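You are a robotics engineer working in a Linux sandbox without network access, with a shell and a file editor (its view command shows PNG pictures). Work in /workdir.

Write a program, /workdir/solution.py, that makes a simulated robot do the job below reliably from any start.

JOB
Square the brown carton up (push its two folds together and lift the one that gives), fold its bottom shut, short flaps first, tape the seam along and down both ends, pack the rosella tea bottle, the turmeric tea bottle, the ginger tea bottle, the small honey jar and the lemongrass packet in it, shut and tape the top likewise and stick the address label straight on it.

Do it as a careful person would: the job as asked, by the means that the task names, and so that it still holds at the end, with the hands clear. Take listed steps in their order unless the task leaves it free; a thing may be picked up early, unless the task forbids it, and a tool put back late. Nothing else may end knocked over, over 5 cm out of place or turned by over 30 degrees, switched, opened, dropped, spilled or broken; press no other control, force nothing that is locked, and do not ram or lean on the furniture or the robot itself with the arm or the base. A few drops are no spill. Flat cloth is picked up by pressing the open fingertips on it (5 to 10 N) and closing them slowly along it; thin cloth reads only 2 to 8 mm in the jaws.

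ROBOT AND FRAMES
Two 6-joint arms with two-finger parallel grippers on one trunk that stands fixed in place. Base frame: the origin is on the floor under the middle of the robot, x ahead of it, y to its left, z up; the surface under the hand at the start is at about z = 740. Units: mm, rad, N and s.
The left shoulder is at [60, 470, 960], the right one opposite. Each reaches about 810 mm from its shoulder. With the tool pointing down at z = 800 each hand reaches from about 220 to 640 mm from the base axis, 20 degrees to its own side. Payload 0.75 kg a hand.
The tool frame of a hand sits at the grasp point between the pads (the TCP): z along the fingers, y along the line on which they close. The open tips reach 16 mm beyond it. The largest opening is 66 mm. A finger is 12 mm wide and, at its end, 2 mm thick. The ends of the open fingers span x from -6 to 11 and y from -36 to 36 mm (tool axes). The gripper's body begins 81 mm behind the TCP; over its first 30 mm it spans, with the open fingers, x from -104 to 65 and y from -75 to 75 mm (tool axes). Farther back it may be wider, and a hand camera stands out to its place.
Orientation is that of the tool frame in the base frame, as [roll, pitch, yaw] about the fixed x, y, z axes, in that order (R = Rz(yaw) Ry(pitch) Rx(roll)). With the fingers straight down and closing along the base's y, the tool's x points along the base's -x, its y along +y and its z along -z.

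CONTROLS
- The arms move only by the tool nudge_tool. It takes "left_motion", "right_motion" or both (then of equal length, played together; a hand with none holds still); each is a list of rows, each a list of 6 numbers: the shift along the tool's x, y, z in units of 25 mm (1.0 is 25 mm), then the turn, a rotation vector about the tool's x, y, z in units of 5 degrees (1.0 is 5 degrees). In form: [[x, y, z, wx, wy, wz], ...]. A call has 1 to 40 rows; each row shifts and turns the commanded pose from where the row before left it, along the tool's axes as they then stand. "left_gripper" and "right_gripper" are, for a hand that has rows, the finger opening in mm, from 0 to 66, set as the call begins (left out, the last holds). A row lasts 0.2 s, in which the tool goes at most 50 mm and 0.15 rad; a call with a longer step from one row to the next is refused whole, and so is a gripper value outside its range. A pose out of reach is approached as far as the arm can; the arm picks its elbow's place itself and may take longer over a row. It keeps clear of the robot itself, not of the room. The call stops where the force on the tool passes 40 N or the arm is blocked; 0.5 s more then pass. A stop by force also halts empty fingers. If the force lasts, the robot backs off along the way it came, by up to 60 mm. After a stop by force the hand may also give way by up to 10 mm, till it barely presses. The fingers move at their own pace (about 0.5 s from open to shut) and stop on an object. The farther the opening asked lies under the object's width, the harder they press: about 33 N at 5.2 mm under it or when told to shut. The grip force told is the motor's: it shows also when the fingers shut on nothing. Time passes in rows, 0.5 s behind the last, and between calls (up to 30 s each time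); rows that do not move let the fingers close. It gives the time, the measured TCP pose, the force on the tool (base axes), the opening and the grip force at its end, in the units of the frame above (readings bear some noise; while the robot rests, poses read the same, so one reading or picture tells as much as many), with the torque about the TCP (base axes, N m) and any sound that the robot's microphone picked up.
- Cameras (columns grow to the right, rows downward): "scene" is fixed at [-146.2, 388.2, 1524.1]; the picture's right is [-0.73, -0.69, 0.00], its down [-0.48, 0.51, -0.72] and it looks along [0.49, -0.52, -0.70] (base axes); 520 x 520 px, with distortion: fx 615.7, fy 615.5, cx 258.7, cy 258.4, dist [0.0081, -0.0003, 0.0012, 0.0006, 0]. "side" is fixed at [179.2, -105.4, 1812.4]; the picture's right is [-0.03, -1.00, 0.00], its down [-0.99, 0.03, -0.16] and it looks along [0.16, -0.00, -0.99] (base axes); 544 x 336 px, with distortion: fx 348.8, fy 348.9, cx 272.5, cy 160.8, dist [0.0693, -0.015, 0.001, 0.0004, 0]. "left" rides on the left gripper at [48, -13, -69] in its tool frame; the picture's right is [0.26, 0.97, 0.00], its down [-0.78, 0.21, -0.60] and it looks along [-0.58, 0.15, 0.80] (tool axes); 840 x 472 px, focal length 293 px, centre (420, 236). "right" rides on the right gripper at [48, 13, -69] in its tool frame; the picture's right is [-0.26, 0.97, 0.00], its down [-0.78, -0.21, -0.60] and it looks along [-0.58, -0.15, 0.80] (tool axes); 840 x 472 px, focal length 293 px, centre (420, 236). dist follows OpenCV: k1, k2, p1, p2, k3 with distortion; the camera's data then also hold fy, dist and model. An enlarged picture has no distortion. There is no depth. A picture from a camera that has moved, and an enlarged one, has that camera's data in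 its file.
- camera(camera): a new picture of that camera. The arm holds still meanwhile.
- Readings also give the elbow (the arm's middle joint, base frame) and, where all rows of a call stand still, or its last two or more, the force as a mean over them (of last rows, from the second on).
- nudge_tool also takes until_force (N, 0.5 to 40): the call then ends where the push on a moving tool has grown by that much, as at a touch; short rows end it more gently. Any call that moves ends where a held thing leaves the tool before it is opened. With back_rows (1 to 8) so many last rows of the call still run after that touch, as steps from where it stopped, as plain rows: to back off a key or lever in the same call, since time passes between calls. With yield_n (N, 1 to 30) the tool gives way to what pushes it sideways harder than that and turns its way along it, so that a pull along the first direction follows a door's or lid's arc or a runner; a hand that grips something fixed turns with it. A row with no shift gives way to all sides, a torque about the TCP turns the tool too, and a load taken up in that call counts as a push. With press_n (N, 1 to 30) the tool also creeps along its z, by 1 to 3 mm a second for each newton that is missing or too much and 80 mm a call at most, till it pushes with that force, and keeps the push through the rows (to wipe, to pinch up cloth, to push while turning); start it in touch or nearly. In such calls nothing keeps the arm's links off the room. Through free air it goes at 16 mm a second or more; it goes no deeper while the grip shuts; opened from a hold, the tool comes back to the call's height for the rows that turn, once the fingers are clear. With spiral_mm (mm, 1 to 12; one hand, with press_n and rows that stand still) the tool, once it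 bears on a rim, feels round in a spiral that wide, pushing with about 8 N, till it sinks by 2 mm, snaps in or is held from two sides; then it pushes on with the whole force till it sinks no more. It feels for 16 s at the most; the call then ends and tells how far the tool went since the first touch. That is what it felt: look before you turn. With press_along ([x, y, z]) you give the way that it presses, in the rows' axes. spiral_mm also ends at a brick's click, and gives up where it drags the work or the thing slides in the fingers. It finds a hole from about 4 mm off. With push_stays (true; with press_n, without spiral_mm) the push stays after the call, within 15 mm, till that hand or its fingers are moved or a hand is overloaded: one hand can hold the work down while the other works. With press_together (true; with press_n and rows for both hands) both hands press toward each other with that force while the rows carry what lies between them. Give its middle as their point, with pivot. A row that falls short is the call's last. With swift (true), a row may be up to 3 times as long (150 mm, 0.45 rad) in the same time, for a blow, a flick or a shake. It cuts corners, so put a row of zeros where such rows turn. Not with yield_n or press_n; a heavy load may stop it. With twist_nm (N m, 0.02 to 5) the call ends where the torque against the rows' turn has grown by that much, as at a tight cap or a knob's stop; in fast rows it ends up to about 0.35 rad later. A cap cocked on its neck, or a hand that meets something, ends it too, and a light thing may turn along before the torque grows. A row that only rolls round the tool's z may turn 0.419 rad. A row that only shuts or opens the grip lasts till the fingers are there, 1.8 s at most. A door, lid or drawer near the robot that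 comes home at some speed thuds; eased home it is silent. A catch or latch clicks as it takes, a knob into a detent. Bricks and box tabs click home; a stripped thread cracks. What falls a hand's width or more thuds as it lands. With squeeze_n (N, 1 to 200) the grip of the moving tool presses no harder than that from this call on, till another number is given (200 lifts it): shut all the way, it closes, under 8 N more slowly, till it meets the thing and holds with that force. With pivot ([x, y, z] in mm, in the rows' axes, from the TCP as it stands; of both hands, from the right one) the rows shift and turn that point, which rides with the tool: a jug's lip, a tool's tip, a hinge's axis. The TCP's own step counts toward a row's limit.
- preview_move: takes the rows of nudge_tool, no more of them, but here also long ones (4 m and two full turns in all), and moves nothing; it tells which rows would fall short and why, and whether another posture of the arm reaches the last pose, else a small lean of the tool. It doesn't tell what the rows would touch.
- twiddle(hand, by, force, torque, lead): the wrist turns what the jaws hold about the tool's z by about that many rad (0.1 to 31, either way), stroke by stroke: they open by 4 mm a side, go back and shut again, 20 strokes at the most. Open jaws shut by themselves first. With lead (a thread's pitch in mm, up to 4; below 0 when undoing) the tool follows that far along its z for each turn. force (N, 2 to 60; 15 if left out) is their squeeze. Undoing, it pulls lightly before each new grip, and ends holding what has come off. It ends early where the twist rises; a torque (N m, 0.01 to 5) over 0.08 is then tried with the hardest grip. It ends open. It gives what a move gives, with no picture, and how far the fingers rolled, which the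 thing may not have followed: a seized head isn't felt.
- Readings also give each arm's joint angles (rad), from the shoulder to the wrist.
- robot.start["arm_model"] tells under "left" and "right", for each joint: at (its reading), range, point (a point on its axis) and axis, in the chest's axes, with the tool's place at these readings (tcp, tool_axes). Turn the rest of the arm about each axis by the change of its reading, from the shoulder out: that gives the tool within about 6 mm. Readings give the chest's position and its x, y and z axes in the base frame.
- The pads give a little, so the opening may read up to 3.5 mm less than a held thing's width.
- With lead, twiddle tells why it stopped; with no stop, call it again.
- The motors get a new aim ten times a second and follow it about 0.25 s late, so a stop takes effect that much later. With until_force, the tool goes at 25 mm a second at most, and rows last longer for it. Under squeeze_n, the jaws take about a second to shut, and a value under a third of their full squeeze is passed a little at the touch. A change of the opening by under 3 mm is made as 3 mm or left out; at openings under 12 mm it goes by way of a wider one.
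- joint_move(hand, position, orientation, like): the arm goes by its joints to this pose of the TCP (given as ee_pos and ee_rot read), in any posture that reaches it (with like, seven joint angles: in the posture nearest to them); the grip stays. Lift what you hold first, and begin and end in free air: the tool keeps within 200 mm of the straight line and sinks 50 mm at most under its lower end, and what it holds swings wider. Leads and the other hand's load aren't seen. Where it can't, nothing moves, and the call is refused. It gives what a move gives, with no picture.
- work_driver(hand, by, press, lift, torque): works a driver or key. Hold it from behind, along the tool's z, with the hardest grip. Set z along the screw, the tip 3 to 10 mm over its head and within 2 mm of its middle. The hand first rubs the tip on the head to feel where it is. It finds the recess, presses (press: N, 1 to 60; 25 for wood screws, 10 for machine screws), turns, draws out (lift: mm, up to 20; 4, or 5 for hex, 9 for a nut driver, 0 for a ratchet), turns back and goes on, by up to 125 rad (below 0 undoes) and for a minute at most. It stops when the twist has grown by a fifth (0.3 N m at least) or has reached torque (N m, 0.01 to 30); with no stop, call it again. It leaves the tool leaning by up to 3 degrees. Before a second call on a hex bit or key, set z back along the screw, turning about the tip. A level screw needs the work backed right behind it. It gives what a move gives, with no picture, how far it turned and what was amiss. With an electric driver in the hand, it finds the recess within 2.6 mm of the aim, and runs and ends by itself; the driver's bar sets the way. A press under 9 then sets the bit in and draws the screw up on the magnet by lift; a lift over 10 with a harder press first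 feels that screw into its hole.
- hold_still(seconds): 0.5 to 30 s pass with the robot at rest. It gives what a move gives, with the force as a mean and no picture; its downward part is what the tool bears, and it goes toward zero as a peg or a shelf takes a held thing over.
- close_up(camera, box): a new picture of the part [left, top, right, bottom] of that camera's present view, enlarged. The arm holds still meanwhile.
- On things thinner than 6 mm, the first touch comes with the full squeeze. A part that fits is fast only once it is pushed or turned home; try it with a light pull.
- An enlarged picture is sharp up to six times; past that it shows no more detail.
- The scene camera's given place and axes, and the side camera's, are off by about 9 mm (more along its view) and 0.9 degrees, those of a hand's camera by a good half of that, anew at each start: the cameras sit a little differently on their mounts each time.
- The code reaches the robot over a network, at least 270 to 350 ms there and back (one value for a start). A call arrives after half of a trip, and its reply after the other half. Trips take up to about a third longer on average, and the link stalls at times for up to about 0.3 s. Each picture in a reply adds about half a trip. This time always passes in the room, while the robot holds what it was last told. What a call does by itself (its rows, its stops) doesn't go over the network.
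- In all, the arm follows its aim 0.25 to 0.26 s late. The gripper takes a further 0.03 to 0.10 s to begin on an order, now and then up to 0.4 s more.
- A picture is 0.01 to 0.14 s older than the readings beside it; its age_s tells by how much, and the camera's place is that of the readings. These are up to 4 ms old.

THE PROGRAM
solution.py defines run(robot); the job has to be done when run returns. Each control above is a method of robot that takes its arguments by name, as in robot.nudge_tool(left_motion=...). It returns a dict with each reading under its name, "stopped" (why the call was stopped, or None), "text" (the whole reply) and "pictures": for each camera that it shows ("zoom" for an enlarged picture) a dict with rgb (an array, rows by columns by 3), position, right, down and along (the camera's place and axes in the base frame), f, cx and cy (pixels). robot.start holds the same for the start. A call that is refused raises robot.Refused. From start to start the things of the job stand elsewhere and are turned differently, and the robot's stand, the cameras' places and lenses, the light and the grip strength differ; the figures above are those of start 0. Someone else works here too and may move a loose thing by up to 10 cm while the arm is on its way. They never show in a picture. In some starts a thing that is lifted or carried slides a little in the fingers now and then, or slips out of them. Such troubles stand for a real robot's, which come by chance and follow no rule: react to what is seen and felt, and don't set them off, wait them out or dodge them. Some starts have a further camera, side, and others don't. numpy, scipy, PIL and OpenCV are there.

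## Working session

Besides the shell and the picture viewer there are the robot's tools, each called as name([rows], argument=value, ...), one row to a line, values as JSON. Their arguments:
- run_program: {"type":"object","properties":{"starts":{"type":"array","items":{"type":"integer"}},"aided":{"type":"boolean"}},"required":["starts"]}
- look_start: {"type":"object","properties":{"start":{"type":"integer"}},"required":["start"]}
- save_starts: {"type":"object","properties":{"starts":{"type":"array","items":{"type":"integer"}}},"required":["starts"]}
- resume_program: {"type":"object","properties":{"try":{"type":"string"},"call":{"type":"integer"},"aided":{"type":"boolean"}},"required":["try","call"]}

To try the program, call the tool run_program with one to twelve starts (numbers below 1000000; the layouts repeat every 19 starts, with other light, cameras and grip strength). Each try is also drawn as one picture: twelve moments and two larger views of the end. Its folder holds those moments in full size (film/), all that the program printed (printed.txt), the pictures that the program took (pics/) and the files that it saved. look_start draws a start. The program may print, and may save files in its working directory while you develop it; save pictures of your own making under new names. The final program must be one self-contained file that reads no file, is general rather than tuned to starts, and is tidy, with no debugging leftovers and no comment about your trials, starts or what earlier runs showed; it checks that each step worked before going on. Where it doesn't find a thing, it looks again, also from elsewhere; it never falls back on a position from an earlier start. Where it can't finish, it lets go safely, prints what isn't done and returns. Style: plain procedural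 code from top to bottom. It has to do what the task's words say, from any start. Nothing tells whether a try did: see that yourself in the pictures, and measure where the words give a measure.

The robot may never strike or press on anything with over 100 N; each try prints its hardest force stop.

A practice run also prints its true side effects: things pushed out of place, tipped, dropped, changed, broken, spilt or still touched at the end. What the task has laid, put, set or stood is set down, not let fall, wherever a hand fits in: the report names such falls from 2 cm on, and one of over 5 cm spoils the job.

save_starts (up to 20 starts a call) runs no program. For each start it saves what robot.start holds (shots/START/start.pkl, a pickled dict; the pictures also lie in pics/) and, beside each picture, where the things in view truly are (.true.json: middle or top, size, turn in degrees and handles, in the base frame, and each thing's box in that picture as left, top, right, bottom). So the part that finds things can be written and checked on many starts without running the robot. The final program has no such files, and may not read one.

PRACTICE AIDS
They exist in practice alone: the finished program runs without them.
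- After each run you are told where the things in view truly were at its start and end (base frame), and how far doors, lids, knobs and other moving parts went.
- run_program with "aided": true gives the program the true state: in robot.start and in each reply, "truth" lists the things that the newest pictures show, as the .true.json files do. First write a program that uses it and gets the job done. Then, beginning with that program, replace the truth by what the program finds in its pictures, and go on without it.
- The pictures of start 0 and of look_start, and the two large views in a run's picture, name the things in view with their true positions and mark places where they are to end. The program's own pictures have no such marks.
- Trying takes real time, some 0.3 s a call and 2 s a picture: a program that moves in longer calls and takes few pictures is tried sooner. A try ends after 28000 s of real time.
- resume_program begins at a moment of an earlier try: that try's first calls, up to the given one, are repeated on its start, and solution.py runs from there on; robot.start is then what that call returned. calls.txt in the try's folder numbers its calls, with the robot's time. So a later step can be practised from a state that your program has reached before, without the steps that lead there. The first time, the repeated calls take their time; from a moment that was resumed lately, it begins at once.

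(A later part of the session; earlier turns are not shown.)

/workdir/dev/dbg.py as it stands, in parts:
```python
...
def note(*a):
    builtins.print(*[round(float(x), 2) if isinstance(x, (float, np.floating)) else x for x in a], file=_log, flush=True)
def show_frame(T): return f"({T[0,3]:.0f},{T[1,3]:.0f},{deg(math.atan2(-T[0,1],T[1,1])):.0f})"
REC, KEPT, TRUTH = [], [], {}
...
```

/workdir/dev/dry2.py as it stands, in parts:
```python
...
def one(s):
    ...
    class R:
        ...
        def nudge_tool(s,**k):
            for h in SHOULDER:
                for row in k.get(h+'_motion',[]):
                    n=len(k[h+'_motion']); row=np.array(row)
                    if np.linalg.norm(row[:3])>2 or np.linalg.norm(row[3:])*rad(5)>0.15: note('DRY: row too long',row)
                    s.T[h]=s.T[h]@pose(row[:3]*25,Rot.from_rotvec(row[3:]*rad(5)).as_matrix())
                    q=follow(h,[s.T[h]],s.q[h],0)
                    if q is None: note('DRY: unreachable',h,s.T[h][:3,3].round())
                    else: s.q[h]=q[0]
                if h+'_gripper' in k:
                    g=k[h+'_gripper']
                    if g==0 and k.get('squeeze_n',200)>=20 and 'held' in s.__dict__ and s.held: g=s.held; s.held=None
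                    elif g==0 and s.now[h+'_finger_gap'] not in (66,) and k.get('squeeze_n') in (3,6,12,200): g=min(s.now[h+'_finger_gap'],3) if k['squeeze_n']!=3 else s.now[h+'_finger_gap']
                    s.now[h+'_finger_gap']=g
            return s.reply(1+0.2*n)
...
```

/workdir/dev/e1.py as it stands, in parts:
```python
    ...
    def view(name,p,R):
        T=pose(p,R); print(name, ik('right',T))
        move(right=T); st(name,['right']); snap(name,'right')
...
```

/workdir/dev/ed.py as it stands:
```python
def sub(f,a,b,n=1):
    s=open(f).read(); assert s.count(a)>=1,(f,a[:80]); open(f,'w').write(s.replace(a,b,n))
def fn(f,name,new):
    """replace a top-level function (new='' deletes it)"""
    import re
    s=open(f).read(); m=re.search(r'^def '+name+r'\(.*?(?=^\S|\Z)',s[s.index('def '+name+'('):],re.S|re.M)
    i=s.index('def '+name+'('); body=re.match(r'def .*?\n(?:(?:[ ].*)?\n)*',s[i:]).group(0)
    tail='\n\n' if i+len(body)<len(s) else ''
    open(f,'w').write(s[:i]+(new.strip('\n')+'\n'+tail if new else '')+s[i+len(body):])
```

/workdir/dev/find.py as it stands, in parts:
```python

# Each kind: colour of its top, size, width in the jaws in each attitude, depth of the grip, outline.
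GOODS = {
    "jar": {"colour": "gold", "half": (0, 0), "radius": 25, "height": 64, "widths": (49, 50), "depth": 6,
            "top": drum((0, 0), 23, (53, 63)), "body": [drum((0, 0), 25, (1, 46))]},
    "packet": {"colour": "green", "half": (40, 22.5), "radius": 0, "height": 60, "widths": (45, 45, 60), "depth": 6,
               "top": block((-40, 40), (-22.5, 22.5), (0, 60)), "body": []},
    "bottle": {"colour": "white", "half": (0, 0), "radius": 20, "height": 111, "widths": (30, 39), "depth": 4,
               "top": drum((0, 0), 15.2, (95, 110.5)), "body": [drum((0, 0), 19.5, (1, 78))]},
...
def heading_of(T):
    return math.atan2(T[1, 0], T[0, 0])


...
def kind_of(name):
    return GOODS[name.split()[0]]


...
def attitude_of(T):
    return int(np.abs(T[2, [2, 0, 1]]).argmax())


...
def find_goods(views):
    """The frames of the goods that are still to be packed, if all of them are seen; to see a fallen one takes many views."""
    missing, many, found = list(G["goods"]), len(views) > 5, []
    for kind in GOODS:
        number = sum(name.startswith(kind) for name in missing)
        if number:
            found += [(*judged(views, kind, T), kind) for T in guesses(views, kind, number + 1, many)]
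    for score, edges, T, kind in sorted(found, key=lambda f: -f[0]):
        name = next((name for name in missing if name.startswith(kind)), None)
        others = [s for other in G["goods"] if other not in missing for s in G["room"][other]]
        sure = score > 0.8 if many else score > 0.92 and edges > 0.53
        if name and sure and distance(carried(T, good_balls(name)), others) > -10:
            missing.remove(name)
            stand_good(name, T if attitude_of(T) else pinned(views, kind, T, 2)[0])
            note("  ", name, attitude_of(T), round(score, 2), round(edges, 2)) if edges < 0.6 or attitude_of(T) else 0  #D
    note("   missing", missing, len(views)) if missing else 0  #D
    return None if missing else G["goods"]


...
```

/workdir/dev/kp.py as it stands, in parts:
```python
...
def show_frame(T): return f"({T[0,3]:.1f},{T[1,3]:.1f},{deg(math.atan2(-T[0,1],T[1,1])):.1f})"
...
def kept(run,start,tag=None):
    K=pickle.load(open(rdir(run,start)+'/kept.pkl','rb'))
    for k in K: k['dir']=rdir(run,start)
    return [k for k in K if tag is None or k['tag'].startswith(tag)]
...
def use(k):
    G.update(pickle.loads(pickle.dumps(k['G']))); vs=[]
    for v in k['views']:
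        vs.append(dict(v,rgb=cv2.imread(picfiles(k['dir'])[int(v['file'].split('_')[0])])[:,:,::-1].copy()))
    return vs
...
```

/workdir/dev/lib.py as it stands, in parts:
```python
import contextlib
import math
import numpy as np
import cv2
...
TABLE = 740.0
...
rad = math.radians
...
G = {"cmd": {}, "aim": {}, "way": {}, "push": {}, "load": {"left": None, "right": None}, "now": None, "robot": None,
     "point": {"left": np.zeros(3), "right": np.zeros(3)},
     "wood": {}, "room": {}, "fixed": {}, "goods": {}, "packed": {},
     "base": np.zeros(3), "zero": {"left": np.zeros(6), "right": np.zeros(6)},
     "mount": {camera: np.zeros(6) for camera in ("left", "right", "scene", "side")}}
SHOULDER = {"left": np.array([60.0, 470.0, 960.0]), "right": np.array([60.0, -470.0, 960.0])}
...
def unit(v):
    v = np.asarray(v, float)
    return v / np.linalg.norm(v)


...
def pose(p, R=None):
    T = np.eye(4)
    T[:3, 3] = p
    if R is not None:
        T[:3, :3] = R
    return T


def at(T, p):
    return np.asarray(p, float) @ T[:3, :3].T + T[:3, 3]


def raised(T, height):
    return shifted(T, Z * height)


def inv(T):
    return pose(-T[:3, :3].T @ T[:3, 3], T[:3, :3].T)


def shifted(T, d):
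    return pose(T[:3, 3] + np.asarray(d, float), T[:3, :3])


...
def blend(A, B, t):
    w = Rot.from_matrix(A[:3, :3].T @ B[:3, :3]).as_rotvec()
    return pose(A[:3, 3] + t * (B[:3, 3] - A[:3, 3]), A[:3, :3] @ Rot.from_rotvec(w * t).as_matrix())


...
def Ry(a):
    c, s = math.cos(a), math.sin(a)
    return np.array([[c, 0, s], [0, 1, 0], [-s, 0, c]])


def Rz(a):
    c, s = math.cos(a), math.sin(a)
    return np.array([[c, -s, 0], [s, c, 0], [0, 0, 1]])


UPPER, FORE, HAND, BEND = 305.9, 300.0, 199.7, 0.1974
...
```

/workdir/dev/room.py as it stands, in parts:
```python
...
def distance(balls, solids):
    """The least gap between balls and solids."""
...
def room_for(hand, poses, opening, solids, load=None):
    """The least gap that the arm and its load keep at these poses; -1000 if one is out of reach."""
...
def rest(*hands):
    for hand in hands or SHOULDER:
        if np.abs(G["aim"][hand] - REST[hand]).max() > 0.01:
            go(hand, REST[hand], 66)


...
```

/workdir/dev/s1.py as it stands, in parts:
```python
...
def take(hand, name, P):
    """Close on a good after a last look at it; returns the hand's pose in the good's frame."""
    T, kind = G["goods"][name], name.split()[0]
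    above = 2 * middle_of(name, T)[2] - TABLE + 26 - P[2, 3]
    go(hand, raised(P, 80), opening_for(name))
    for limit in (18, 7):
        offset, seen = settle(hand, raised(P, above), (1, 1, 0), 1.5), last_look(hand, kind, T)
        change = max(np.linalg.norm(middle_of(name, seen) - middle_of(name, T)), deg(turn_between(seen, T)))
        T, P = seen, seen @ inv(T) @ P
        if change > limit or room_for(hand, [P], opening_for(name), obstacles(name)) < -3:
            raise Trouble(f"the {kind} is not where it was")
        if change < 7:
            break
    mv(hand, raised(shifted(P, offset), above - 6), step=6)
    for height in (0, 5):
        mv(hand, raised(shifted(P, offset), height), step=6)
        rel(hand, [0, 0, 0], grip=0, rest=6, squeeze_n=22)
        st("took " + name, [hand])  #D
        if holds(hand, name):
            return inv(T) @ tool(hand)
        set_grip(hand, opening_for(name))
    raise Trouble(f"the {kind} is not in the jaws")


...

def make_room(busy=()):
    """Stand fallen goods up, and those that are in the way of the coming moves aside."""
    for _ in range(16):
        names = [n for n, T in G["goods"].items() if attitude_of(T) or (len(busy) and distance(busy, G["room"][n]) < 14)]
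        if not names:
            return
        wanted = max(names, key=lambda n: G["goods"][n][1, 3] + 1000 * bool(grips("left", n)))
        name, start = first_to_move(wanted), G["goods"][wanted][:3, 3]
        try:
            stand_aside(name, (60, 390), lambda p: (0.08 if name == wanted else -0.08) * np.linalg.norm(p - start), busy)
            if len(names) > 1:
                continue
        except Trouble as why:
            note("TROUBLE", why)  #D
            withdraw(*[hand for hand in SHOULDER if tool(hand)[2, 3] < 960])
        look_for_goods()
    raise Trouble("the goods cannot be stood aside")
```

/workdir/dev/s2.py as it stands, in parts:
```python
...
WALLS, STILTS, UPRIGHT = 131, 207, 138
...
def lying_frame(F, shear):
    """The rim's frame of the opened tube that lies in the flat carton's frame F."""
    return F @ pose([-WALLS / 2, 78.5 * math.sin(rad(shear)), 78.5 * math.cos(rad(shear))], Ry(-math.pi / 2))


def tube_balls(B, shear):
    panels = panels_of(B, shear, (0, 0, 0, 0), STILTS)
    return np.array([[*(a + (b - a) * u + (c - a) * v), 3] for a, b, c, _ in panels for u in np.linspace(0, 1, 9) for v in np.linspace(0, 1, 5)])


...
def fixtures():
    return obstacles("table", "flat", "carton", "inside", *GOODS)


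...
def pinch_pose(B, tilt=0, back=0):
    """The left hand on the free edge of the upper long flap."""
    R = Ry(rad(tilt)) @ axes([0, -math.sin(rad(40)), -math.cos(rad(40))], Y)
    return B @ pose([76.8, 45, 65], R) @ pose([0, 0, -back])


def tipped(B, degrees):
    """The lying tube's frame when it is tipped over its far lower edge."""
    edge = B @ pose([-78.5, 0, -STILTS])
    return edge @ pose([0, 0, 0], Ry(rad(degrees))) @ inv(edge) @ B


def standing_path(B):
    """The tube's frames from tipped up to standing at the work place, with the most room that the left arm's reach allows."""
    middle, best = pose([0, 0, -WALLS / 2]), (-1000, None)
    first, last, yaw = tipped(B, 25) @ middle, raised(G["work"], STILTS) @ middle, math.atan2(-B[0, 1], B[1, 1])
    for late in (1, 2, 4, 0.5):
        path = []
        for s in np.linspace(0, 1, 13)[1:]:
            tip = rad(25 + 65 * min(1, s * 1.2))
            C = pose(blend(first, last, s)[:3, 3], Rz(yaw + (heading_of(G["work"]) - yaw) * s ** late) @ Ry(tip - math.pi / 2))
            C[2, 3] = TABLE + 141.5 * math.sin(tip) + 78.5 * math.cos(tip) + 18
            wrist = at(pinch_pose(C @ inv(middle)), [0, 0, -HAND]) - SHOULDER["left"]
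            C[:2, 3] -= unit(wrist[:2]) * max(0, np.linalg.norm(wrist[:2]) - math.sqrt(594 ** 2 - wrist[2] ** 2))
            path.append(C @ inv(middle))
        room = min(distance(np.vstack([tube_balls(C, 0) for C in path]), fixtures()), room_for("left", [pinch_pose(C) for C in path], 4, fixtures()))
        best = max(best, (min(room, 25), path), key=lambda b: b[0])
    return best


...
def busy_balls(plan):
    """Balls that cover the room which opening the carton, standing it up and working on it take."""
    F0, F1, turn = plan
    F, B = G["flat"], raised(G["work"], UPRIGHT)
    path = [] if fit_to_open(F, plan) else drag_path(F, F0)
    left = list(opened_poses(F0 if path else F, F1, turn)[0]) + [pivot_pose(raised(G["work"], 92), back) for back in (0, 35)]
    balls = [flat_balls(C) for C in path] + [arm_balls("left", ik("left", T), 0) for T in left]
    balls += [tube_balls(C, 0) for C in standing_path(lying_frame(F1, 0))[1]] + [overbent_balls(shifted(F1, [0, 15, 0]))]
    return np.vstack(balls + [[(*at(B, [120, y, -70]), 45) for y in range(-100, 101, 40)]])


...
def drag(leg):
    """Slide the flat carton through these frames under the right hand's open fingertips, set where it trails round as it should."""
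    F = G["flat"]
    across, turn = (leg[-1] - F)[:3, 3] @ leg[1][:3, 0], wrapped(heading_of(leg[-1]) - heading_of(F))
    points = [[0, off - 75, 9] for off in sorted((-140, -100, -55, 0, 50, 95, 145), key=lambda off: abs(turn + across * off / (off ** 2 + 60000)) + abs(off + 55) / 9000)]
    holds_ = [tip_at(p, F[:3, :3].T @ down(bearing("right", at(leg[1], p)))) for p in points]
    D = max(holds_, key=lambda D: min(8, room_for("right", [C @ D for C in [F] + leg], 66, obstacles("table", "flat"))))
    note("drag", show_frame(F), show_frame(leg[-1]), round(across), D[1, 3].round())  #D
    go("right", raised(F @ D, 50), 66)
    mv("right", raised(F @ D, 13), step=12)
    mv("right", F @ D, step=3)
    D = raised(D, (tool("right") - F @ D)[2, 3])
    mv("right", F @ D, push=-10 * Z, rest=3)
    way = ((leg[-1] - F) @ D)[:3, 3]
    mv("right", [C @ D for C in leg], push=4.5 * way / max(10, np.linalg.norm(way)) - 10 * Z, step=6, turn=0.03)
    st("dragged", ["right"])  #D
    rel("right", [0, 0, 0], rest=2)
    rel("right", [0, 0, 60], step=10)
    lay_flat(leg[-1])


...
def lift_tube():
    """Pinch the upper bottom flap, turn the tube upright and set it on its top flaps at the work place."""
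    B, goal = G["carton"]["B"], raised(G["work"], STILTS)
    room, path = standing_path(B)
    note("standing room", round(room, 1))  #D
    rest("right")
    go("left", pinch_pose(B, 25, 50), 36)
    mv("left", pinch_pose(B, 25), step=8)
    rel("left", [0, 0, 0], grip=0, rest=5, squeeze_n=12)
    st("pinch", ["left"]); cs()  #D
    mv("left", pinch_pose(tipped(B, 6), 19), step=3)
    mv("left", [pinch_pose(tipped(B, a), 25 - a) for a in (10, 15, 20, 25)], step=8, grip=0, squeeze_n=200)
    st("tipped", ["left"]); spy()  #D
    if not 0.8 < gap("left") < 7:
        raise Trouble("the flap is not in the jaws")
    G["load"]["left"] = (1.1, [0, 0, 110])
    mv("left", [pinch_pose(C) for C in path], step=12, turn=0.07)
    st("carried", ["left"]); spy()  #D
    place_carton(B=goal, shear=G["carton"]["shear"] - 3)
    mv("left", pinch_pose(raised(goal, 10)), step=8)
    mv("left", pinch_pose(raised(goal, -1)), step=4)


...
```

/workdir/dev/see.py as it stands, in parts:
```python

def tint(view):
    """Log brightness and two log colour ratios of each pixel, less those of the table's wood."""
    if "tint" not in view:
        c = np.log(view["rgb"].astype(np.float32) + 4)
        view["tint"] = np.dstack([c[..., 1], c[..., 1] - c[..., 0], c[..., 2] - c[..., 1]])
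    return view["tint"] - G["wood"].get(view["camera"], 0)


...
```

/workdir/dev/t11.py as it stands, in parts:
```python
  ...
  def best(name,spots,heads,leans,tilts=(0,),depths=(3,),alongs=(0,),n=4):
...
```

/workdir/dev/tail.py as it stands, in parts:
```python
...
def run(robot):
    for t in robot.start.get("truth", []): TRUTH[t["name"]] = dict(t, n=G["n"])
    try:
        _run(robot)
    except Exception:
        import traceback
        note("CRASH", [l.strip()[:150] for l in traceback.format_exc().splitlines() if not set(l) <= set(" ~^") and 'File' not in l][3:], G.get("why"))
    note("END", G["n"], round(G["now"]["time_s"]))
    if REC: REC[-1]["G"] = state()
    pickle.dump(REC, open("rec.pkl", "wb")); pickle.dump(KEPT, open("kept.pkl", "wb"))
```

```bash
cd /workdir/dev; ./lg 081 15 6 6 -v "^ C=|^ bottle|^ packet" | cut -c1-170 | sed -n '/^berth packet/,$p' | head -75; ./lg 081 5 1 2 | cut -c1-200 | tail -22
```

```text
berth packet 8.3 [26. 49. -128.]
transfer left bottle 3 0 (271,159,-0) -> 0 (590,385,-0) lift 90 lean 0
last look bottle 0.87 [0.1 -0.4] 0.0
took bottle 3 #540 t=1239 |l [271 157 848] e=[0 -1 1] F=[3 -4 6] g=29.0
held bottle 3 [-0. 0.3 -0.] 0.7
 held off: before [-0.6 -0.4 -0.2] after [-0.6 -0.4 -0.2] tilt 1 0.6 0.6
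set 0 #553 t=1266 |l [590 382 848] e=[0 0 2] F=[7 -1 10] g=29.0
 bottle 3 0 1.05 0.59
 packet 0 1.01 0.59
berth packet 8.3 [26. 49. -128.]
spots 40 16
transfer left packet 0 (339,164,76) -> 0 (305,95,47) lift 30 lean 0
last look packet 0.79 [0.2 -0.8] 1.1
took packet #573 t=1303 |l [339 163 793] e=[0 -1 -1] F=[4 -4 7] g=41.0
held packet [-3.3 0.4 -3.5] 0.53
 held off: before [1. -0.2 -0.3] after [1. -0.2 -0.3] tilt 0 0.3 0.3
set -0 #583 t=1318 |l [306 95 793] e=[1 1 1] F=[0 0 8] g=41.0
 bottle 3 0 1.05 0.59
berth packet 8.3 [26. 49. -128.]
pack packet (306,95,44)
 looks 0.82 0.63
last look packet 0.59 [4.7 2.2] 1.8
took packet #606 t=1359 |r [311 97 790] e=[-1 -2 -4] F=[-2 -6 3] g=39.8 <crack>
held packet [1.7 -4.5 -1.6] 0.55 SLID
 held off: before [-4.4 1.5 -0.3] after [0.7 1.5 1.4] tilt 12 11.7 11.7
set -0 #620 t=1389 |r [325 -119 801] e=[-1 -1 1] F=[1 0 3] g=39.8
carton 0.47 #632 (349,-160,67) shear 4 flaps [-36 -34 -1 -1] | off [52.7 144.4 5.5] yaw -1.1 th 87 [-34.0, -37.6, 0.0, 0.0]
inside jar 0.27 [31. -47.]
 true [33.6 -45.7 -98.] tilt 0
inside packet 0.84 [26.7 45.9]
 true [25.6 46.6 -101.] tilt 0
 bottle 3 0 1.05 0.58
berth bottle 1 4.8 [49. 0. -134.]
spots 40 10
transfer left bottle 1 0 (217,265,-0) -> 0 (320,80,-0) lift 30 lean 0
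last look bottle 0.84 [-0.3 0.1] 0.0
took bottle 1 #645 t=1436 |l [217 265 848] e=[0 0 1] F=[2 -2 10] g=28.3
held bottle 1 [-3.2 0.1 -1.3] 0.61
 held off: before [0.1 -0.2 -0.3] after [0.1 -0.2 -0.3] tilt 0 0.3 0.3
set -0 #654 t=1452 |l [321 80 847] e=[1 0 1] F=[2 -2 6] g=28.3
 bottle 3 0 1.05 0.58
berth bottle 1 4.8 [49. 0. -134.]
pack bottle 1 (321,80,50)
last look bottle 0.79 [1.1 1.] 0.0
took bottle 1 #675 t=1490 |r [323 78 843] e=[-1 -2 -4] F=[-3 -4 3] g=29.2
held bottle 1 [-0.1 0.7 -1.7] 0.74
 held off: before [-0.9 0.3 0.5] after [-0.9 0.3 0.5] tilt 0 0.2 0.2
set -1 #689 t=1519 |r [369 -117 846] e=[-1 1 1] F=[0 1 6] g=29.2
carton 0.46 #702 (349,-160,67) shear 3 flaps [-36 -34 -1 -1] | off [52.7 145. 5.5] yaw -0.7 th 87 [-34.0, -37.6, 0.0, 0.0]
inside jar 0.32 [31. -47.]
 true [32.7 -46. -98.] tilt 0
inside packet 0.81 [27.2 45.]
 true [25.5 46.4 -101.] tilt 0
inside bottle 1 0.92 [50.5 -1.5]
 true [48.7 -1.3 -79.] tilt 0
 bottle 3 0 1.05 0.59
berth bottle 2 5.8 [-0. -6. -134.]
spots 35 25
transfer left bottle 2 0 (349,286,-0) -> 0 (290,65,-0) lift 30 lean 0
last look bottle 0.82 [0.5 -0.2] 0.0
took bottle 2 #714 t=1567 |l [350 285 848] e=[0 -1 1] F=[2 -2 3] g=29.1
held bottle 2 [0.4 1.6 -0.9] 0.57
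 held off: before [-0.2 -1.1 0.8] after [-0.2 -1.1 0.8] tilt 1 0.6 0.6
set -1 #723 t=1583 |l [290 64 848] e=[0 -1 1] F=[0 -1 4] g=29.1
berth bottle 2 5.8 [-0. -6. -134.]
pack bottle 2 (289,64,67)
last look bottle 0.77 [1. 0.4] 0.0
took bottle 2 #744 t=1621 |r [289 65 846] e=[0 0 -1] F=[2 5 5] g=28.3
held bottle 2 [0.6 0.9 -1.7] 0.72
 held off: before [-1.6 1. -0.2] after [-1.6 1. -0.2] tilt 1 0.2 0.2
set -0 #758 t=1651 |r [355 -162 849] e=[0 0 1] F=[0 1 6] g=28.3
carton 0.46 #771 (349,-160,67) shear 4 flaps [-36 -34 -1 -1] | off [52.6 144.5 5.5] yaw -0.8 th 87 [-34.0, -37.6, 0.0, 0.0]
inside jar 0.31 [31. -47.]
 true [33.2 -45.9 -98.] tilt 0
inside packet 0.79 [27.4 44.7]
 C=[318 -269 742] -94/0 lw=133 rw=133
136 #172 t=386 |r [321 -276 861] e=[1 -5 3] F=[-9 -11 23] g=0.0
 C=[324 -259 742] -93/0 lw=135 rw=135
116 #173 t=388 |r [318 -315 888] e=[-2 -2 -1] F=[7 2 -3] g=0.0
 C=[326 -252 742] -93/0 lw=114 rw=114
102 #174 t=390 |r [318 -349 901] e=[-2 -2 0] F=[7 1 -3] g=0.0
 C=[326 -252 742] -93/0 lw=99 rw=99
92 #175 t=392 |r [319 -374 904] e=[-2 0 0] F=[7 2 -3] g=0.0
 C=[326 -252 742] -93/0 lw=89 rw=89
carton 0.53 #189 (261,-252,-3) shear -3 flaps [0 0 0 0] | off [0.6 1.2 -0.4] yaw 0.3 th 86 [0.0, 0.0, 0.0, -0.0]
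== 2 standing it up 189 426
standing room -9.1
pinch #197 t=479 |l [199 -206 899] e=[1 -3 4] F=[0 7 4] g=12.2
 C=[326 -252 742] -93/0 lw=85 rw=85
tipped #199 t=487 |l [290 -206 993] e=[1 2 -2] F=[-1 9 -2] g=2.6
 C=[341 -248 799] -93/25 lw=85 rw=85
carried #200 t=494 |l [335 -75 1062] e=[-7 -3 32] F=[1 -10 12] g=2.6
 C=[428 -220 899] -24/62 bb=-27 bt=-14 lt=38 lw=111
carton 0.19 #216 (350,-166,53) shear -8 flaps [0 0 0 0] | off [40.8 -82.9 78.5] yaw 64.6 th 85 [-12.6, 0.8, -0.6, -0.0]
FAILED the carton is not seen in the shape that it should have None
CRASH ['look_at_carton(25, 15)', 'raise Trouble("the carton is not seen in the shape that it should have")', '<run_path>.Trouble: the carton is not seen in the shape that it should have'] None
END 216 519
```

View /workdir/runs/081_start15/film.png

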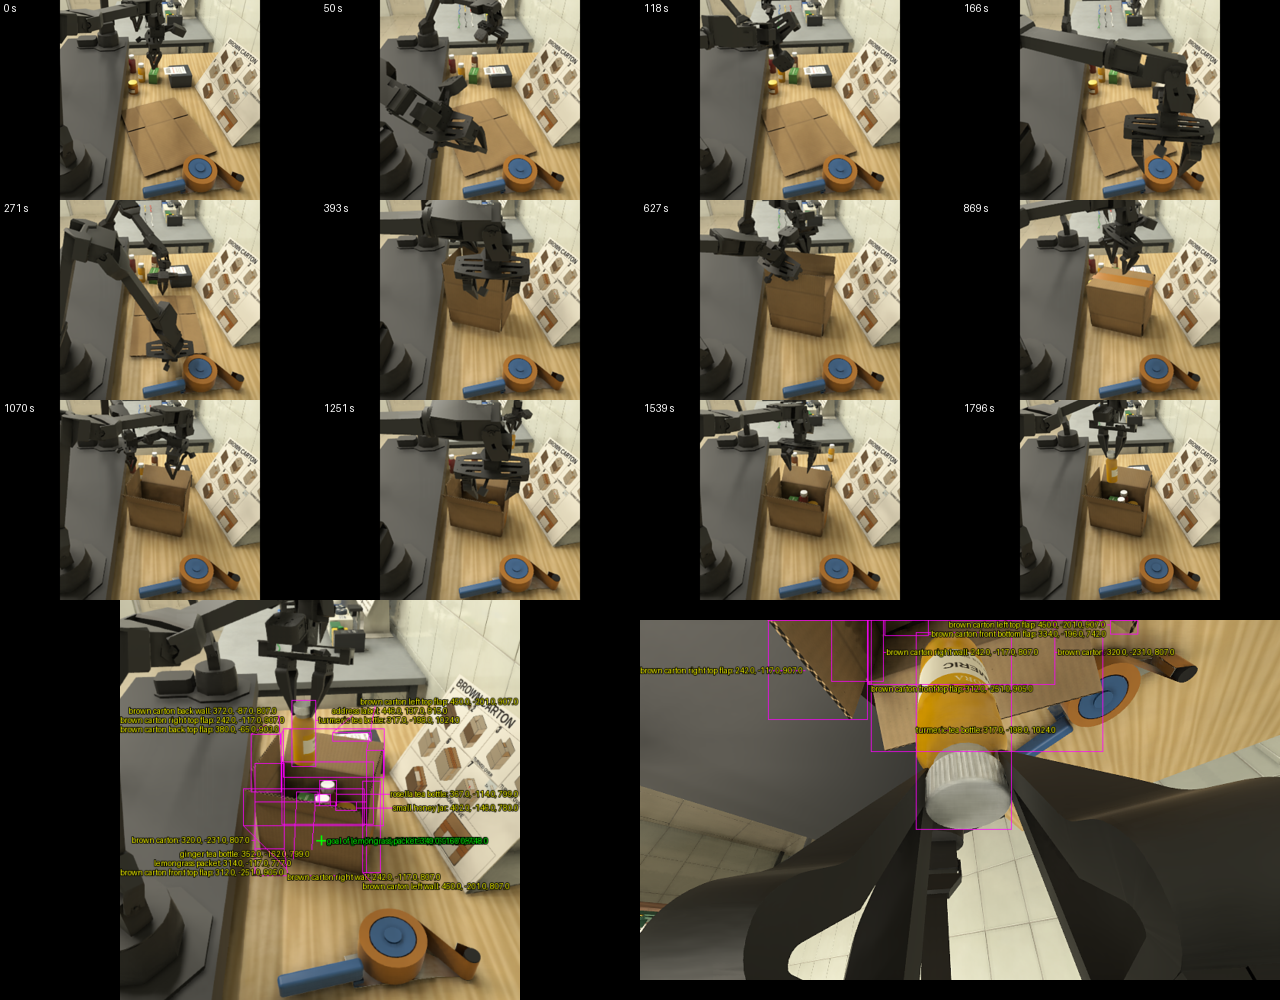

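```bash
cd /workdir/dev; python3 - <<'EOF'
from ed import *
fn('see.py','tint','''
def tint(view):
    """Log brightness and two log colour ratios of each pixel, less those of the table's wood."""
    logs = cv2.LUT(view["rgb"], np.log(np.arange(4, 260, dtype=np.float32)))
    return cv2.transform(logs, np.c_[[[0, 1, 0], [-1, 1, 0], [0, -1, 1]], -G["wood"].get(view["camera"], np.zeros(3))])
''')
sub('find.py','"widths": (49, 50), "depth": 6,','"widths": (49, 50), "depth": 6, "squeeze": 22,')
sub('find.py','"widths": (45, 45, 60), "depth": 6,','"widths": (45, 45, 60), "depth": 6, "squeeze": 7.5,')
sub('find.py','"widths": (30, 39), "depth": 4,','"widths": (30, 39), "depth": 4, "squeeze": 22,')
sub('find.py','depth of the grip, outline','depth and force of the grip, outline')
sub('s1.py','grip=0, rest=6, squeeze_n=22)','grip=0, rest=9, squeeze_n=kind_of(name)["squeeze"])')
exec(open('kp.py').read())
k=kept(80,1,'goods')[0]; v=use(k)
c = np.log(v[0]["rgb"].astype(np.float32) + 4); old=np.dstack([c[..., 1], c[..., 1] - c[..., 0], c[..., 2] - c[..., 1]])-G["wood"][v[0]["camera"]]
t=time.time(); new=[tint(v[-1]) for _ in range(100)]; print((time.time()-t)*10,'ms', np.abs(tint(v[0])-old).max(), new[0].dtype)
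EOF
sed -n '/^def picture/,/^$/p' cam.py; grep -h "standing room" ../runs/0{79,80,81}_start*/log.txt | tr '\n' ' '; grep -H "standing room" ../runs/0{79,80,81}_start*/log.txt | awk '$3<12' | cut -c9-; grep -B2 -h "standing room" ../runs/081_start*/log.txt | grep ^carton | cut -c1-100;  grep -h "^plan" ../runs/081_start*/log.txt
```

```text
0.7274913787841797 ms 1.4901161e-07 float32
def picture(camera, box=None):
    if box is None:
        return as_view(camera, call("camera", camera=camera)["pictures"][camera])
    return as_view(camera, call("close_up", camera=camera, box=box)["pictures"]["zoom"])

standing room 25 standing room 25 standing room 25 standing room 25 standing room 15.6 standing room 25 standing room 25 standing room 25 standing room 5.6 standing room 25 standing room 16.3 standing room 25 standing room 25 standing room 25 standing room 25 standing room 25 standing room 15.9 standing room -9.1 079_start8/log.txt:standing room 5.6
081_start5/log.txt:standing room -9.1
carton 0.49 #160 (289,-231,-1) shear -3 flaps [0 0 0 0] | off [-0.  -0.1 -0.4] yaw -0.4 th 87 [0.0, 
carton 0.43 #240 (266,-258,-2) shear -4 flaps [0 0 0 0] | off [-1.  -1.6 -0.3] yaw 0.1 th 86 [0.1, 0
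carton 0.53 #189 (261,-252,-3) shear -3 flaps [0 0 0 0] | off [ 0.6  1.2 -0.4] yaw 0.3 th 86 [0.0, 0
plan 20.0 17.2 (370,-180,-0) (365,-240,-0) 0
plan 19.5 16.8 (337,-100,-0) (337,-240,-0) 0
plan 14.5 18.4 (337,-200,-0) (337,-270,-0) 0
plan 19.5 15.9 (337,-200,-0) (337,-240,-0) 0
plan 19.5 19.7 (337,-180,-0) (337,-240,-0) 0
plan 10.6 18.6 (337,-200,-0) (337,-280,-0) 0
plan -0.7 8.8 (327,-210,-0) (322,-270,-0) 0
plan 19.5 18.9 (337,-140,-0) (337,-240,-0) 0
```

```bash
cd /workdir/dev; python3 - <<'EOF'
exec(open('kp.py').read())
k=kept(81,5,'carton')[0]; v=use(k)
B=lying_frame(pose([0,0,TABLE],Rz(rad(-3))),-3); B[:2,3]=(261,-252)
print(G['table'],show_frame(G['label']))
middle = pose([0, 0, -WALLS / 2])
first, last, yaw = tipped(B, 25) @ middle, raised(G["work"], STILTS) @ middle, math.atan2(-B[0, 1], B[1, 1])
for late in (1,2,4,0.5):
  for lift in (0,35,75):
    for dx in (0,-40,-80):
        path=[]
        for s in np.linspace(0, 1, 13)[1:]:
            tip = rad(25 + 65 * min(1, s * 1.2)); bump=min(1,4*s,4-4*s)
            C = pose(blend(first, last, s)[:3, 3]+X*dx*bump, Rz(yaw + (heading_of(G["work"]) - yaw) * s ** late) @ Ry(tip - math.pi / 2))
            C[2, 3] = TABLE + 141.5 * math.sin(tip) + 78.5 * math.cos(tip) + 18+lift*bump
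            wrist = at(pinch_pose(C @ inv(middle)), [0, 0, -HAND]) - SHOULDER["left"]
            C[:2, 3] -= unit(wrist[:2]) * max(0, np.linalg.norm(wrist[:2]) - math.sqrt(594 ** 2 - wrist[2] ** 2))
            path.append(C @ inv(middle))
        r=[distance(tube_balls(C,0),fixtures()) for C in path]
        print(late,lift,dx,np.round(r).astype(int),round(room_for("left", [pinch_pose(C) for C in path], 4, fixtures())))
print([round(distance(tube_balls(tipped(B,a),0),fixtures())) for a in (0,10,25)])
EOF
```

```text
{'near': np.float64(190.0), 'left': np.float64(400.0), 'far': np.float64(600.0)} (439.6,-7.1,-17.3)
1 0 0 [ 42  20  -1 -11   0   0  -8  -3  22  39  35  30] 166
1 0 -40 [46 32 15 10 13  9 12 23 14 18 31 30] 164
1 0 -80 [ 50  42  30  33  18  13  -1 -14 -26  -8  18  30] 162
1 35 0 [45 22  4 16 21 32 27 10 18 39 35 30] 178
1 35 -40 [48 32 22 32 41 44 28 21 15 18 31 30] 175
1 35 -80 [ 52  42  47  50  38  16   4  -9 -22  -8  18  30] 174
1 75 0 [48 21 24 39 59 72 67 50 33 39 35 30] 187
1 75 -40 [51 32 49 62 78 63 39 21 10 18 31 30] 187
1 75 -80 [55 42 72 72 54 30  5 -4 -4 -8 18 30] 187
2 0 0 [ 50  42  32  14   1  -8 -14 -10   6  29  32  30] 169
2 0 -40 [53 50 44 33 16  0 -1 16 22 20 30 30] 166
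2 0 -80 [ 57  57  54  44  30  14  21   2 -18  -7  17  30] 163
2 35 0 [51 46 32 18  8 15 14  8 11 29 32 30] 180
2 35 -40 [55 54 51 36 26 29 24 22 24 20 30 30] 177
2 35 -80 [ 59  62  62  54  46  45  23   7 -13  -7  17  30] 175
2 75 0 [54 48 30 26 40 47 53 50 33 29 32 30] 188
2 75 -40 [58 60 48 49 58 62 64 39 19 20 30 30] 188
2 75 -80 [62 68 71 71 78 59 31  5 -4 -7 17 30] 188
4 0 0 [ 51  44  38  28  10  -3 -14 -25 -12   9  25  30] 169
4 0 -40 [54 52 49 41 31 14 -2 -6 18 30 32 30] 166
4 0 -80 [58 60 54 53 42 28 17 22  3  4 18 30] 164
4 35 0 [52 49 41 27 13  3  8  3 -7  9 25 30] 180
4 35 -40 [56 56 58 47 34 23 15 10 15 30 32 30] 177
4 35 -80 [60 64 67 64 53 41 29 27  8  4 18 30] 175
4 75 0 [54 52 36 24 31 39 43 42 33 10 25 30] 188
4 75 -40 [58 61 54 47 50 55 53 47 35 30 32 30] 189
4 75 -80 [62 69 76 72 70 70 58 29  3  4 18 30] 188
0.5 0 0 [-8 -4  3 22 24  9 -8 -1 24 41 37 30] 162
0.5 0 -40 [-3  2 29 39 24  9 -1 15 12 19 32 30] 162
0.5 0 -80 [  1  12  28  10   7  -2 -14 -22 -28  -7  19  30] 162
0.5 35 0 [-5 -2 26 42 50 40 27 10 14 41 37 30] 174
0.5 35 -40 [ 0 10 52 57 47 31 19 13 11 19 32 30] 174
0.5 35 -80 [  2  26  41  34  14   2  -6 -18 -26  -7  19  30] 174
0.5 75 0 [-3  6 23 36 52 65 56 45 33 40 37 30] 187
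0.5 75 -40 [-2 23 50 62 60 42 24 12  6 19 32 30] 187
0.5 75 -80 [ 1 42 68 50 32  9 -4 -4 -4 -7 19 30] 187
[5, 10, 40]
```

View /workdir/runs/081_start5/film.png

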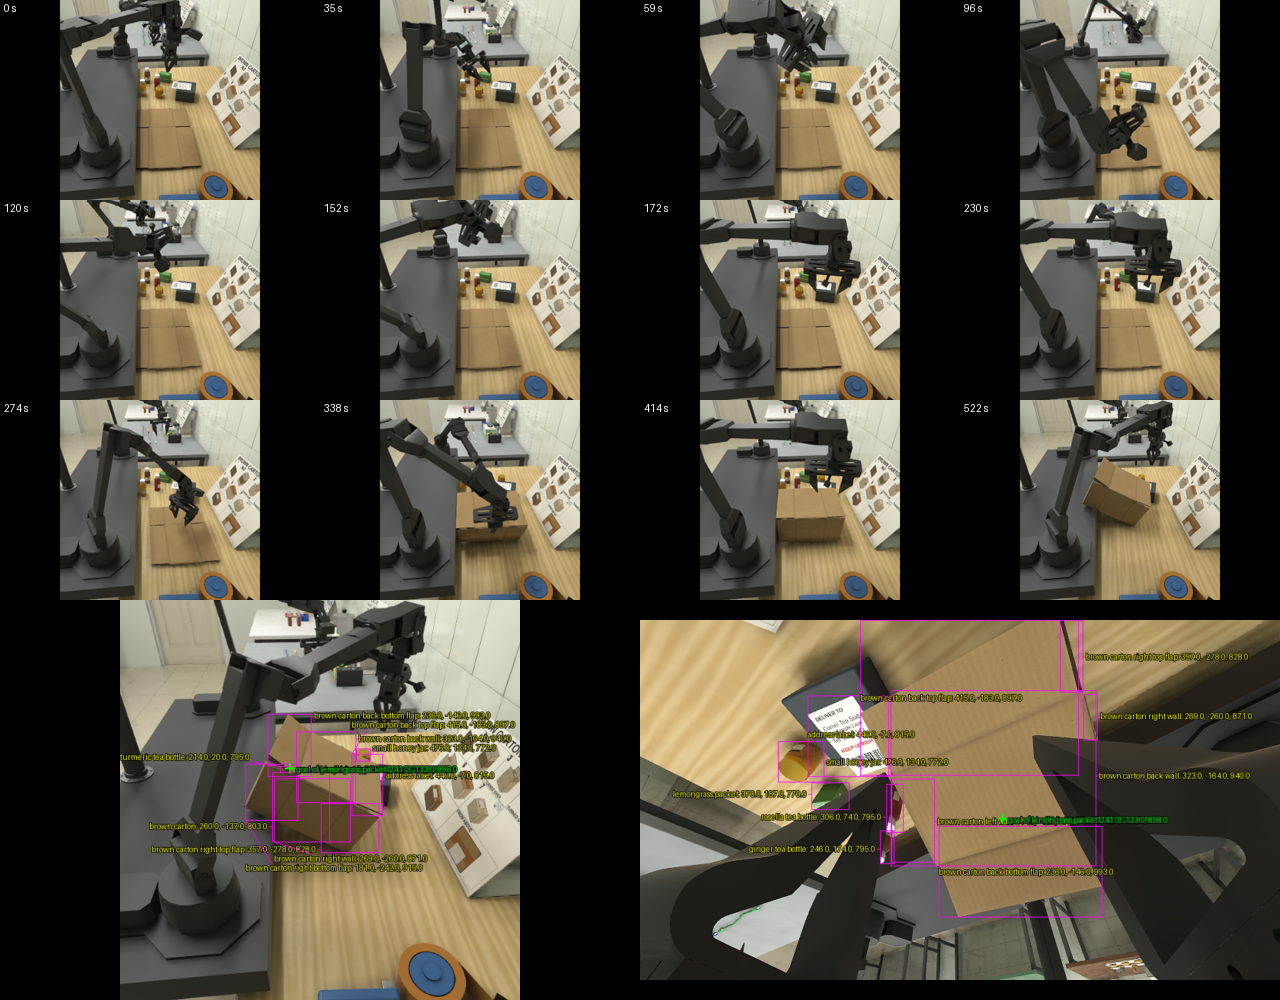

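```bash
cd /workdir/dev; python3 - <<'EOF'
from ed import *
sub('s2.py','    for late in (1, 2, 4, 0.5):\n','    for lift, late in itertools.product((0, 75), (1, 2, 4, 0.5)):\n')
sub('s2.py','78.5 * math.cos(tip) + 18\n','78.5 * math.cos(tip) + 18 + lift * min(1, 4 * s, 4 - 4 * s)\n')
sub('s2.py','best = max(best, (min(room, 25), path), key=lambda b: b[0])\n    return best\n','best = max(best, (min(room, 25) - lift / 15, path), key=lambda b: b[0])\n    note("standing room", round(best[0], 1))  #D\n    return best[1]\n')
sub('s2.py','standing_path(lying_frame(F1, 0))[1]','standing_path(lying_frame(shifted(F1, [0, 15, 0]), 0))')
sub('s2.py','''    room, path = standing_path(B)
    note("standing room", round(room, 1))  #D
    rest("right")
''','''    path = standing_path(B)
    make_room(np.vstack([tube_balls(C, 0) for C in path]), 5)
    rest("right")
''')
sub('s1.py','def make_room(busy=()):','def make_room(busy=(), margin=14):')
sub('s1.py','distance(busy, G["room"][n]) < 14)','distance(busy, G["room"][n]) < margin)')
sub('lib.py','import math\n','import itertools\nimport math\n')
sub('dbg.py','    note("END", G["n"]' if 0 else 'def show_frame(T)','import resource\ndef show_frame(T)')
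sub('tail.py','round(G["now"]["time_s"]))','round(G["now"]["time_s"]), "MB", resource.getrusage(0).ru_maxrss // 1024)')
sub('dry2.py',"k.get('squeeze_n',200)>=20","k.get('squeeze_n',200) in (7.5,22,200)")
sub('find.py','if edges < 0.6 or attitude_of(T) else 0','if edges < 0.52 or attitude_of(T) else 0')
EOF
./build.sh e0.py; (./dry2.py 5 8 > /tmp/d1.txt 2>&1 & ./dry2.py 4 16 > /tmp/d2.txt 2>&1; wait); cat /tmp/d1.txt /tmp/d2.txt | grep -E "##|TROUB|FAIL|CRASH|DRY|END|Error" | cut -c1-300; for s in 4 6 10 17 5 15; do ./lg 081 $s -g "^drag \(|flat off|TROUB|^flat" | cut -c1-110 | tr '\n' ';'; echo; done
```

```text
## 5 cpu 30
END 804 1975 MB 110
## 8 cpu 29
END 809 1985 MB 155
## 4 cpu 27
END 774 1908 MB 109
## 16 cpu 29
END 759 1875 MB 153
## 081_start4;flat [0.82, 0.81, 0.82] (302,-242,11); flat off [0.6 -1.6] -0.1;drag (302,-242,11) (410,-243,4) 106 -23.0;drag (410,-243,4) (337,-200,0) -71 -129.0;flat [0.79, 0.79, 0.64] (331,-197,2); flat off [0.2 -1.1] -0.1;
## 081_start6;flat [0.82, 0.82, 0.26] (367,-173,0); flat off [-0.3 -0.2] -0.1;drag (367,-173,0) (352,-156,0) -15 -73.0;drag (352,-156,0) (337,-140,0) -15 -72.0;flat [0.78, 0.28, 0.54] (342,-147,1); flat off [0.8 -0.1] 0.1;
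## 081_start10;flat [0.8, 0.27, 0.8] (461,-226,33); flat off [0.9 -1.5] 0.6;TROUBLE a move was stopped (stopped in row 6 (left hand): the held thing left the tool; the commanded pose is ;drag (461,-226,33) (483,-180,24) 41 71.0;drag (483,-180,24) (370,-180,-0) -111 -216.0;flat [0.69, 0.36, 0.69] (428,-189,-5); flat off [0.6 -1.7] -0.5;drag (428,-189,-5) (399,-185,-2) -29 23.0;drag (399,-185,-2) (370,-180,-0) -29 23.0;flat [0.71, 0.33, 0.33] (369,-181,1); flat off [-0.5 -2.1] -0.2;
## 081_start17;flat [0.87, 0.87, 0.38] (338,-265,6); flat off [0. -1.1] 0.2;drag (338,-265,6) (360,-233,3) 25 73.0;drag (360,-233,3) (337,-200,0) -22 -215.0;flat [0.82, 0.82, 0.55] (359,-207,6); flat off [-0.8 -0.4] -0.2;
## 081_start5;flat [0.82, 0.24, 0.82] (297,-239,-3); flat off [-0.1 0.8] 0.3;drag (297,-239,-3) (380,-225,-1) 82 -73.0;drag (380,-225,-1) (327,-210,-0) -53 -73.0;flat [0.76, 0.76, 0.23] (324,-211,1); flat off [-0.1 -0.] -0.3;
## 081_start15;flat [0.86, 0.86, 0.23] (333,-159,18); flat off [0.4 -0.] -0.0;drag (333,-159,18) (402,-85,8) 84 72.0;drag (402,-85,8) (337,-100,-0) -66 -214.0;flat [0.81, 0.17, 0.81] (373,-108,-2); flat off [0.5 -1.2] 0.3;TROUBLE the jar is not where it was;
```

```bash
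cd /workdir/dev; python3 - <<'EOF'
from ed import *
sub('s2.py','''    points = [[0, off - 75, 9] for off in sorted((-140, -100, -55, 0, 50, 95, 145), key=lambda off: abs(turn + across * off / (off ** 2 + 60000)) + abs(off + 55) / 9000)]
''','''    offs = sorted((-140, -100, -55, 0, 50, 95, 145), key=lambda off: abs(turn + across * off / (off ** 2 + 60000)) + abs(off) / 5000)
    points = [[0, off - 75, min(9, 11 + off / 21)] for off in offs]
''')
EOF
./lg 081 10 1 1 -v "^ C=|^ bottle|^ packet" | cut -c1-200 | head -42
```

```text
## 081_start10
== 1 squaring the carton up 82 197
plan 20.0 17.2 (370,-180,-0) (365,-240,-0) 0
transfer left bottle 2 0 (391,64,-0) -> 0 (335,120,-0) lift 30 lean 0
last look bottle 0.81 [-0.2 2.1] 0.0
took bottle 2 #90 t=221 |l [391 67 847] e=[1 1 0] F=[0 0 4] g=28.3
held bottle 2 [-0.5 0.5 -1.] 0.62
 held off: before [0.9 -0.6 -0.8] after [0.9 -0.6 -0.8] tilt 1 0.2 0.2
set 0 #99 t=233 |l [336 121 847] e=[0 0 2] F=[1 -1 5] g=28.3
transfer left bottle 3 0 (315,-25,-0) -> 0 (395,240,-0) lift 90 lean 0
last look bottle 0.78 [-0.6 2.9] 0.0
took bottle 3 #110 t=255 |l [314 -22 845] e=[0 0 -2] F=[-5 8 2] g=28.5
trouble #111 t=258 |l [315 -24 902] e=[0 0 0] F=[-1 1 0] g=0.0
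TROUBLE a move was stopped (stopped in row 6 (left hand): the held thing left the tool; the commanded pose is now the measured one)
transfer left bottle 3 0 (315,-25,-0) -> 0 (395,240,-0) lift 90 lean 0
last look bottle 0.78 [-0.1 2.4] 0.0
took bottle 3 #129 t=288 |l [315 -22 845] e=[0 1 -2] F=[-6 8 2] g=28.3
held bottle 3 [-0.9 -0.7 -1.5] 0.66
 held off: before [0.2 -1.1 -0.5] after [0.2 -1.1 -0.5] tilt 1 0.3 0.3
set 1 #141 t=309 |l [395 241 846] e=[0 0 2] F=[2 -2 8] g=28.3
transfer left bottle 1 0 (409,-46,-0) -> 0 (590,255,-0) lift 135 lean 24
last look bottle 0.78 [-0.8 3.6] 0.0
took bottle 1 #154 t=335 |l [409 -43 845] e=[0 1 -2] F=[-1 0 4] g=28.3
held bottle 1 [-0.1 2.1 -2.8] 0.66
 held off: before [0.3 -4. 0.4] after [0.3 -4. 0.4] tilt 0 0.2 0.2
set -0 #169 t=407 |l [590 251 844] e=[-1 -2 1] F=[1 -1 4] g=28.3
 GOODS OFF turmeric [591. 249. 795.] tilt 0 off 6
drag (461,-226,33) (483,-180,24) 41 71.0
dragged #185 t=439 |r [460 -119 765] e=[1 -5 -1] F=[-9 -12 19] g=66.0
drag (483,-180,24) (370,-180,-0) -111 -216.0
dragged #192 t=460 |r [372 -397 766] e=[-2 -1 -1] F=[8 1 4] g=66.0
flat [0.69, 0.36, 0.69] (428,-189,-5)
 flat off [0.6 -1.7] -0.5
drag (428,-189,-5) (399,-185,-2) -29 23.0
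dragged #204 t=493 |r [402 -161 767] e=[0 1 0] F=[9 3 7] g=66.0
drag (399,-185,-2) (370,-180,-0) -29 23.0
dragged #211 t=531 |r [371 -156 767] e=[-2 1 0] F=[9 4 7] g=66.0
flat [0.71, 0.33, 0.33] (369,-181,1)
 flat off [-0.5 -2.1] -0.2
touch -1 0.6 #232 t=566 |l [364 -56 755] e=[-2 1 2] F=[-11 17 9] g=0.0
touch 1 4.9 #239 t=576 |r [375 -462 757] e=[-1 0 4] F=[-9 -1 17] g=0.0
lifted #244 t=587 |l [368 -56 755] e=[2 1 2] F=[-5 21 16] g=0.0 |r [374 -437 796] e=[-1 0 1] F=[2 -18 -3] g=0.0
```

```bash
cd /workdir/dev; ./build.sh e0.py; (./dry2.py 13 > /tmp/d1.txt 2>&1 & ./dry2.py 10 > /tmp/d2.txt 2>&1; wait); cat /tmp/d1.txt /tmp/d2.txt | grep -E "##|TROUB|FAIL|CRASH|DRY|END|Error" | cut -c1-300; cp lib.py cam.py cal.py see.py room.py find.py s[0-9].py bak81/
```

```text
## 13 cpu 29
END 805 1979 MB 110
## 10 cpu 30
END 796 1963 MB 109
```

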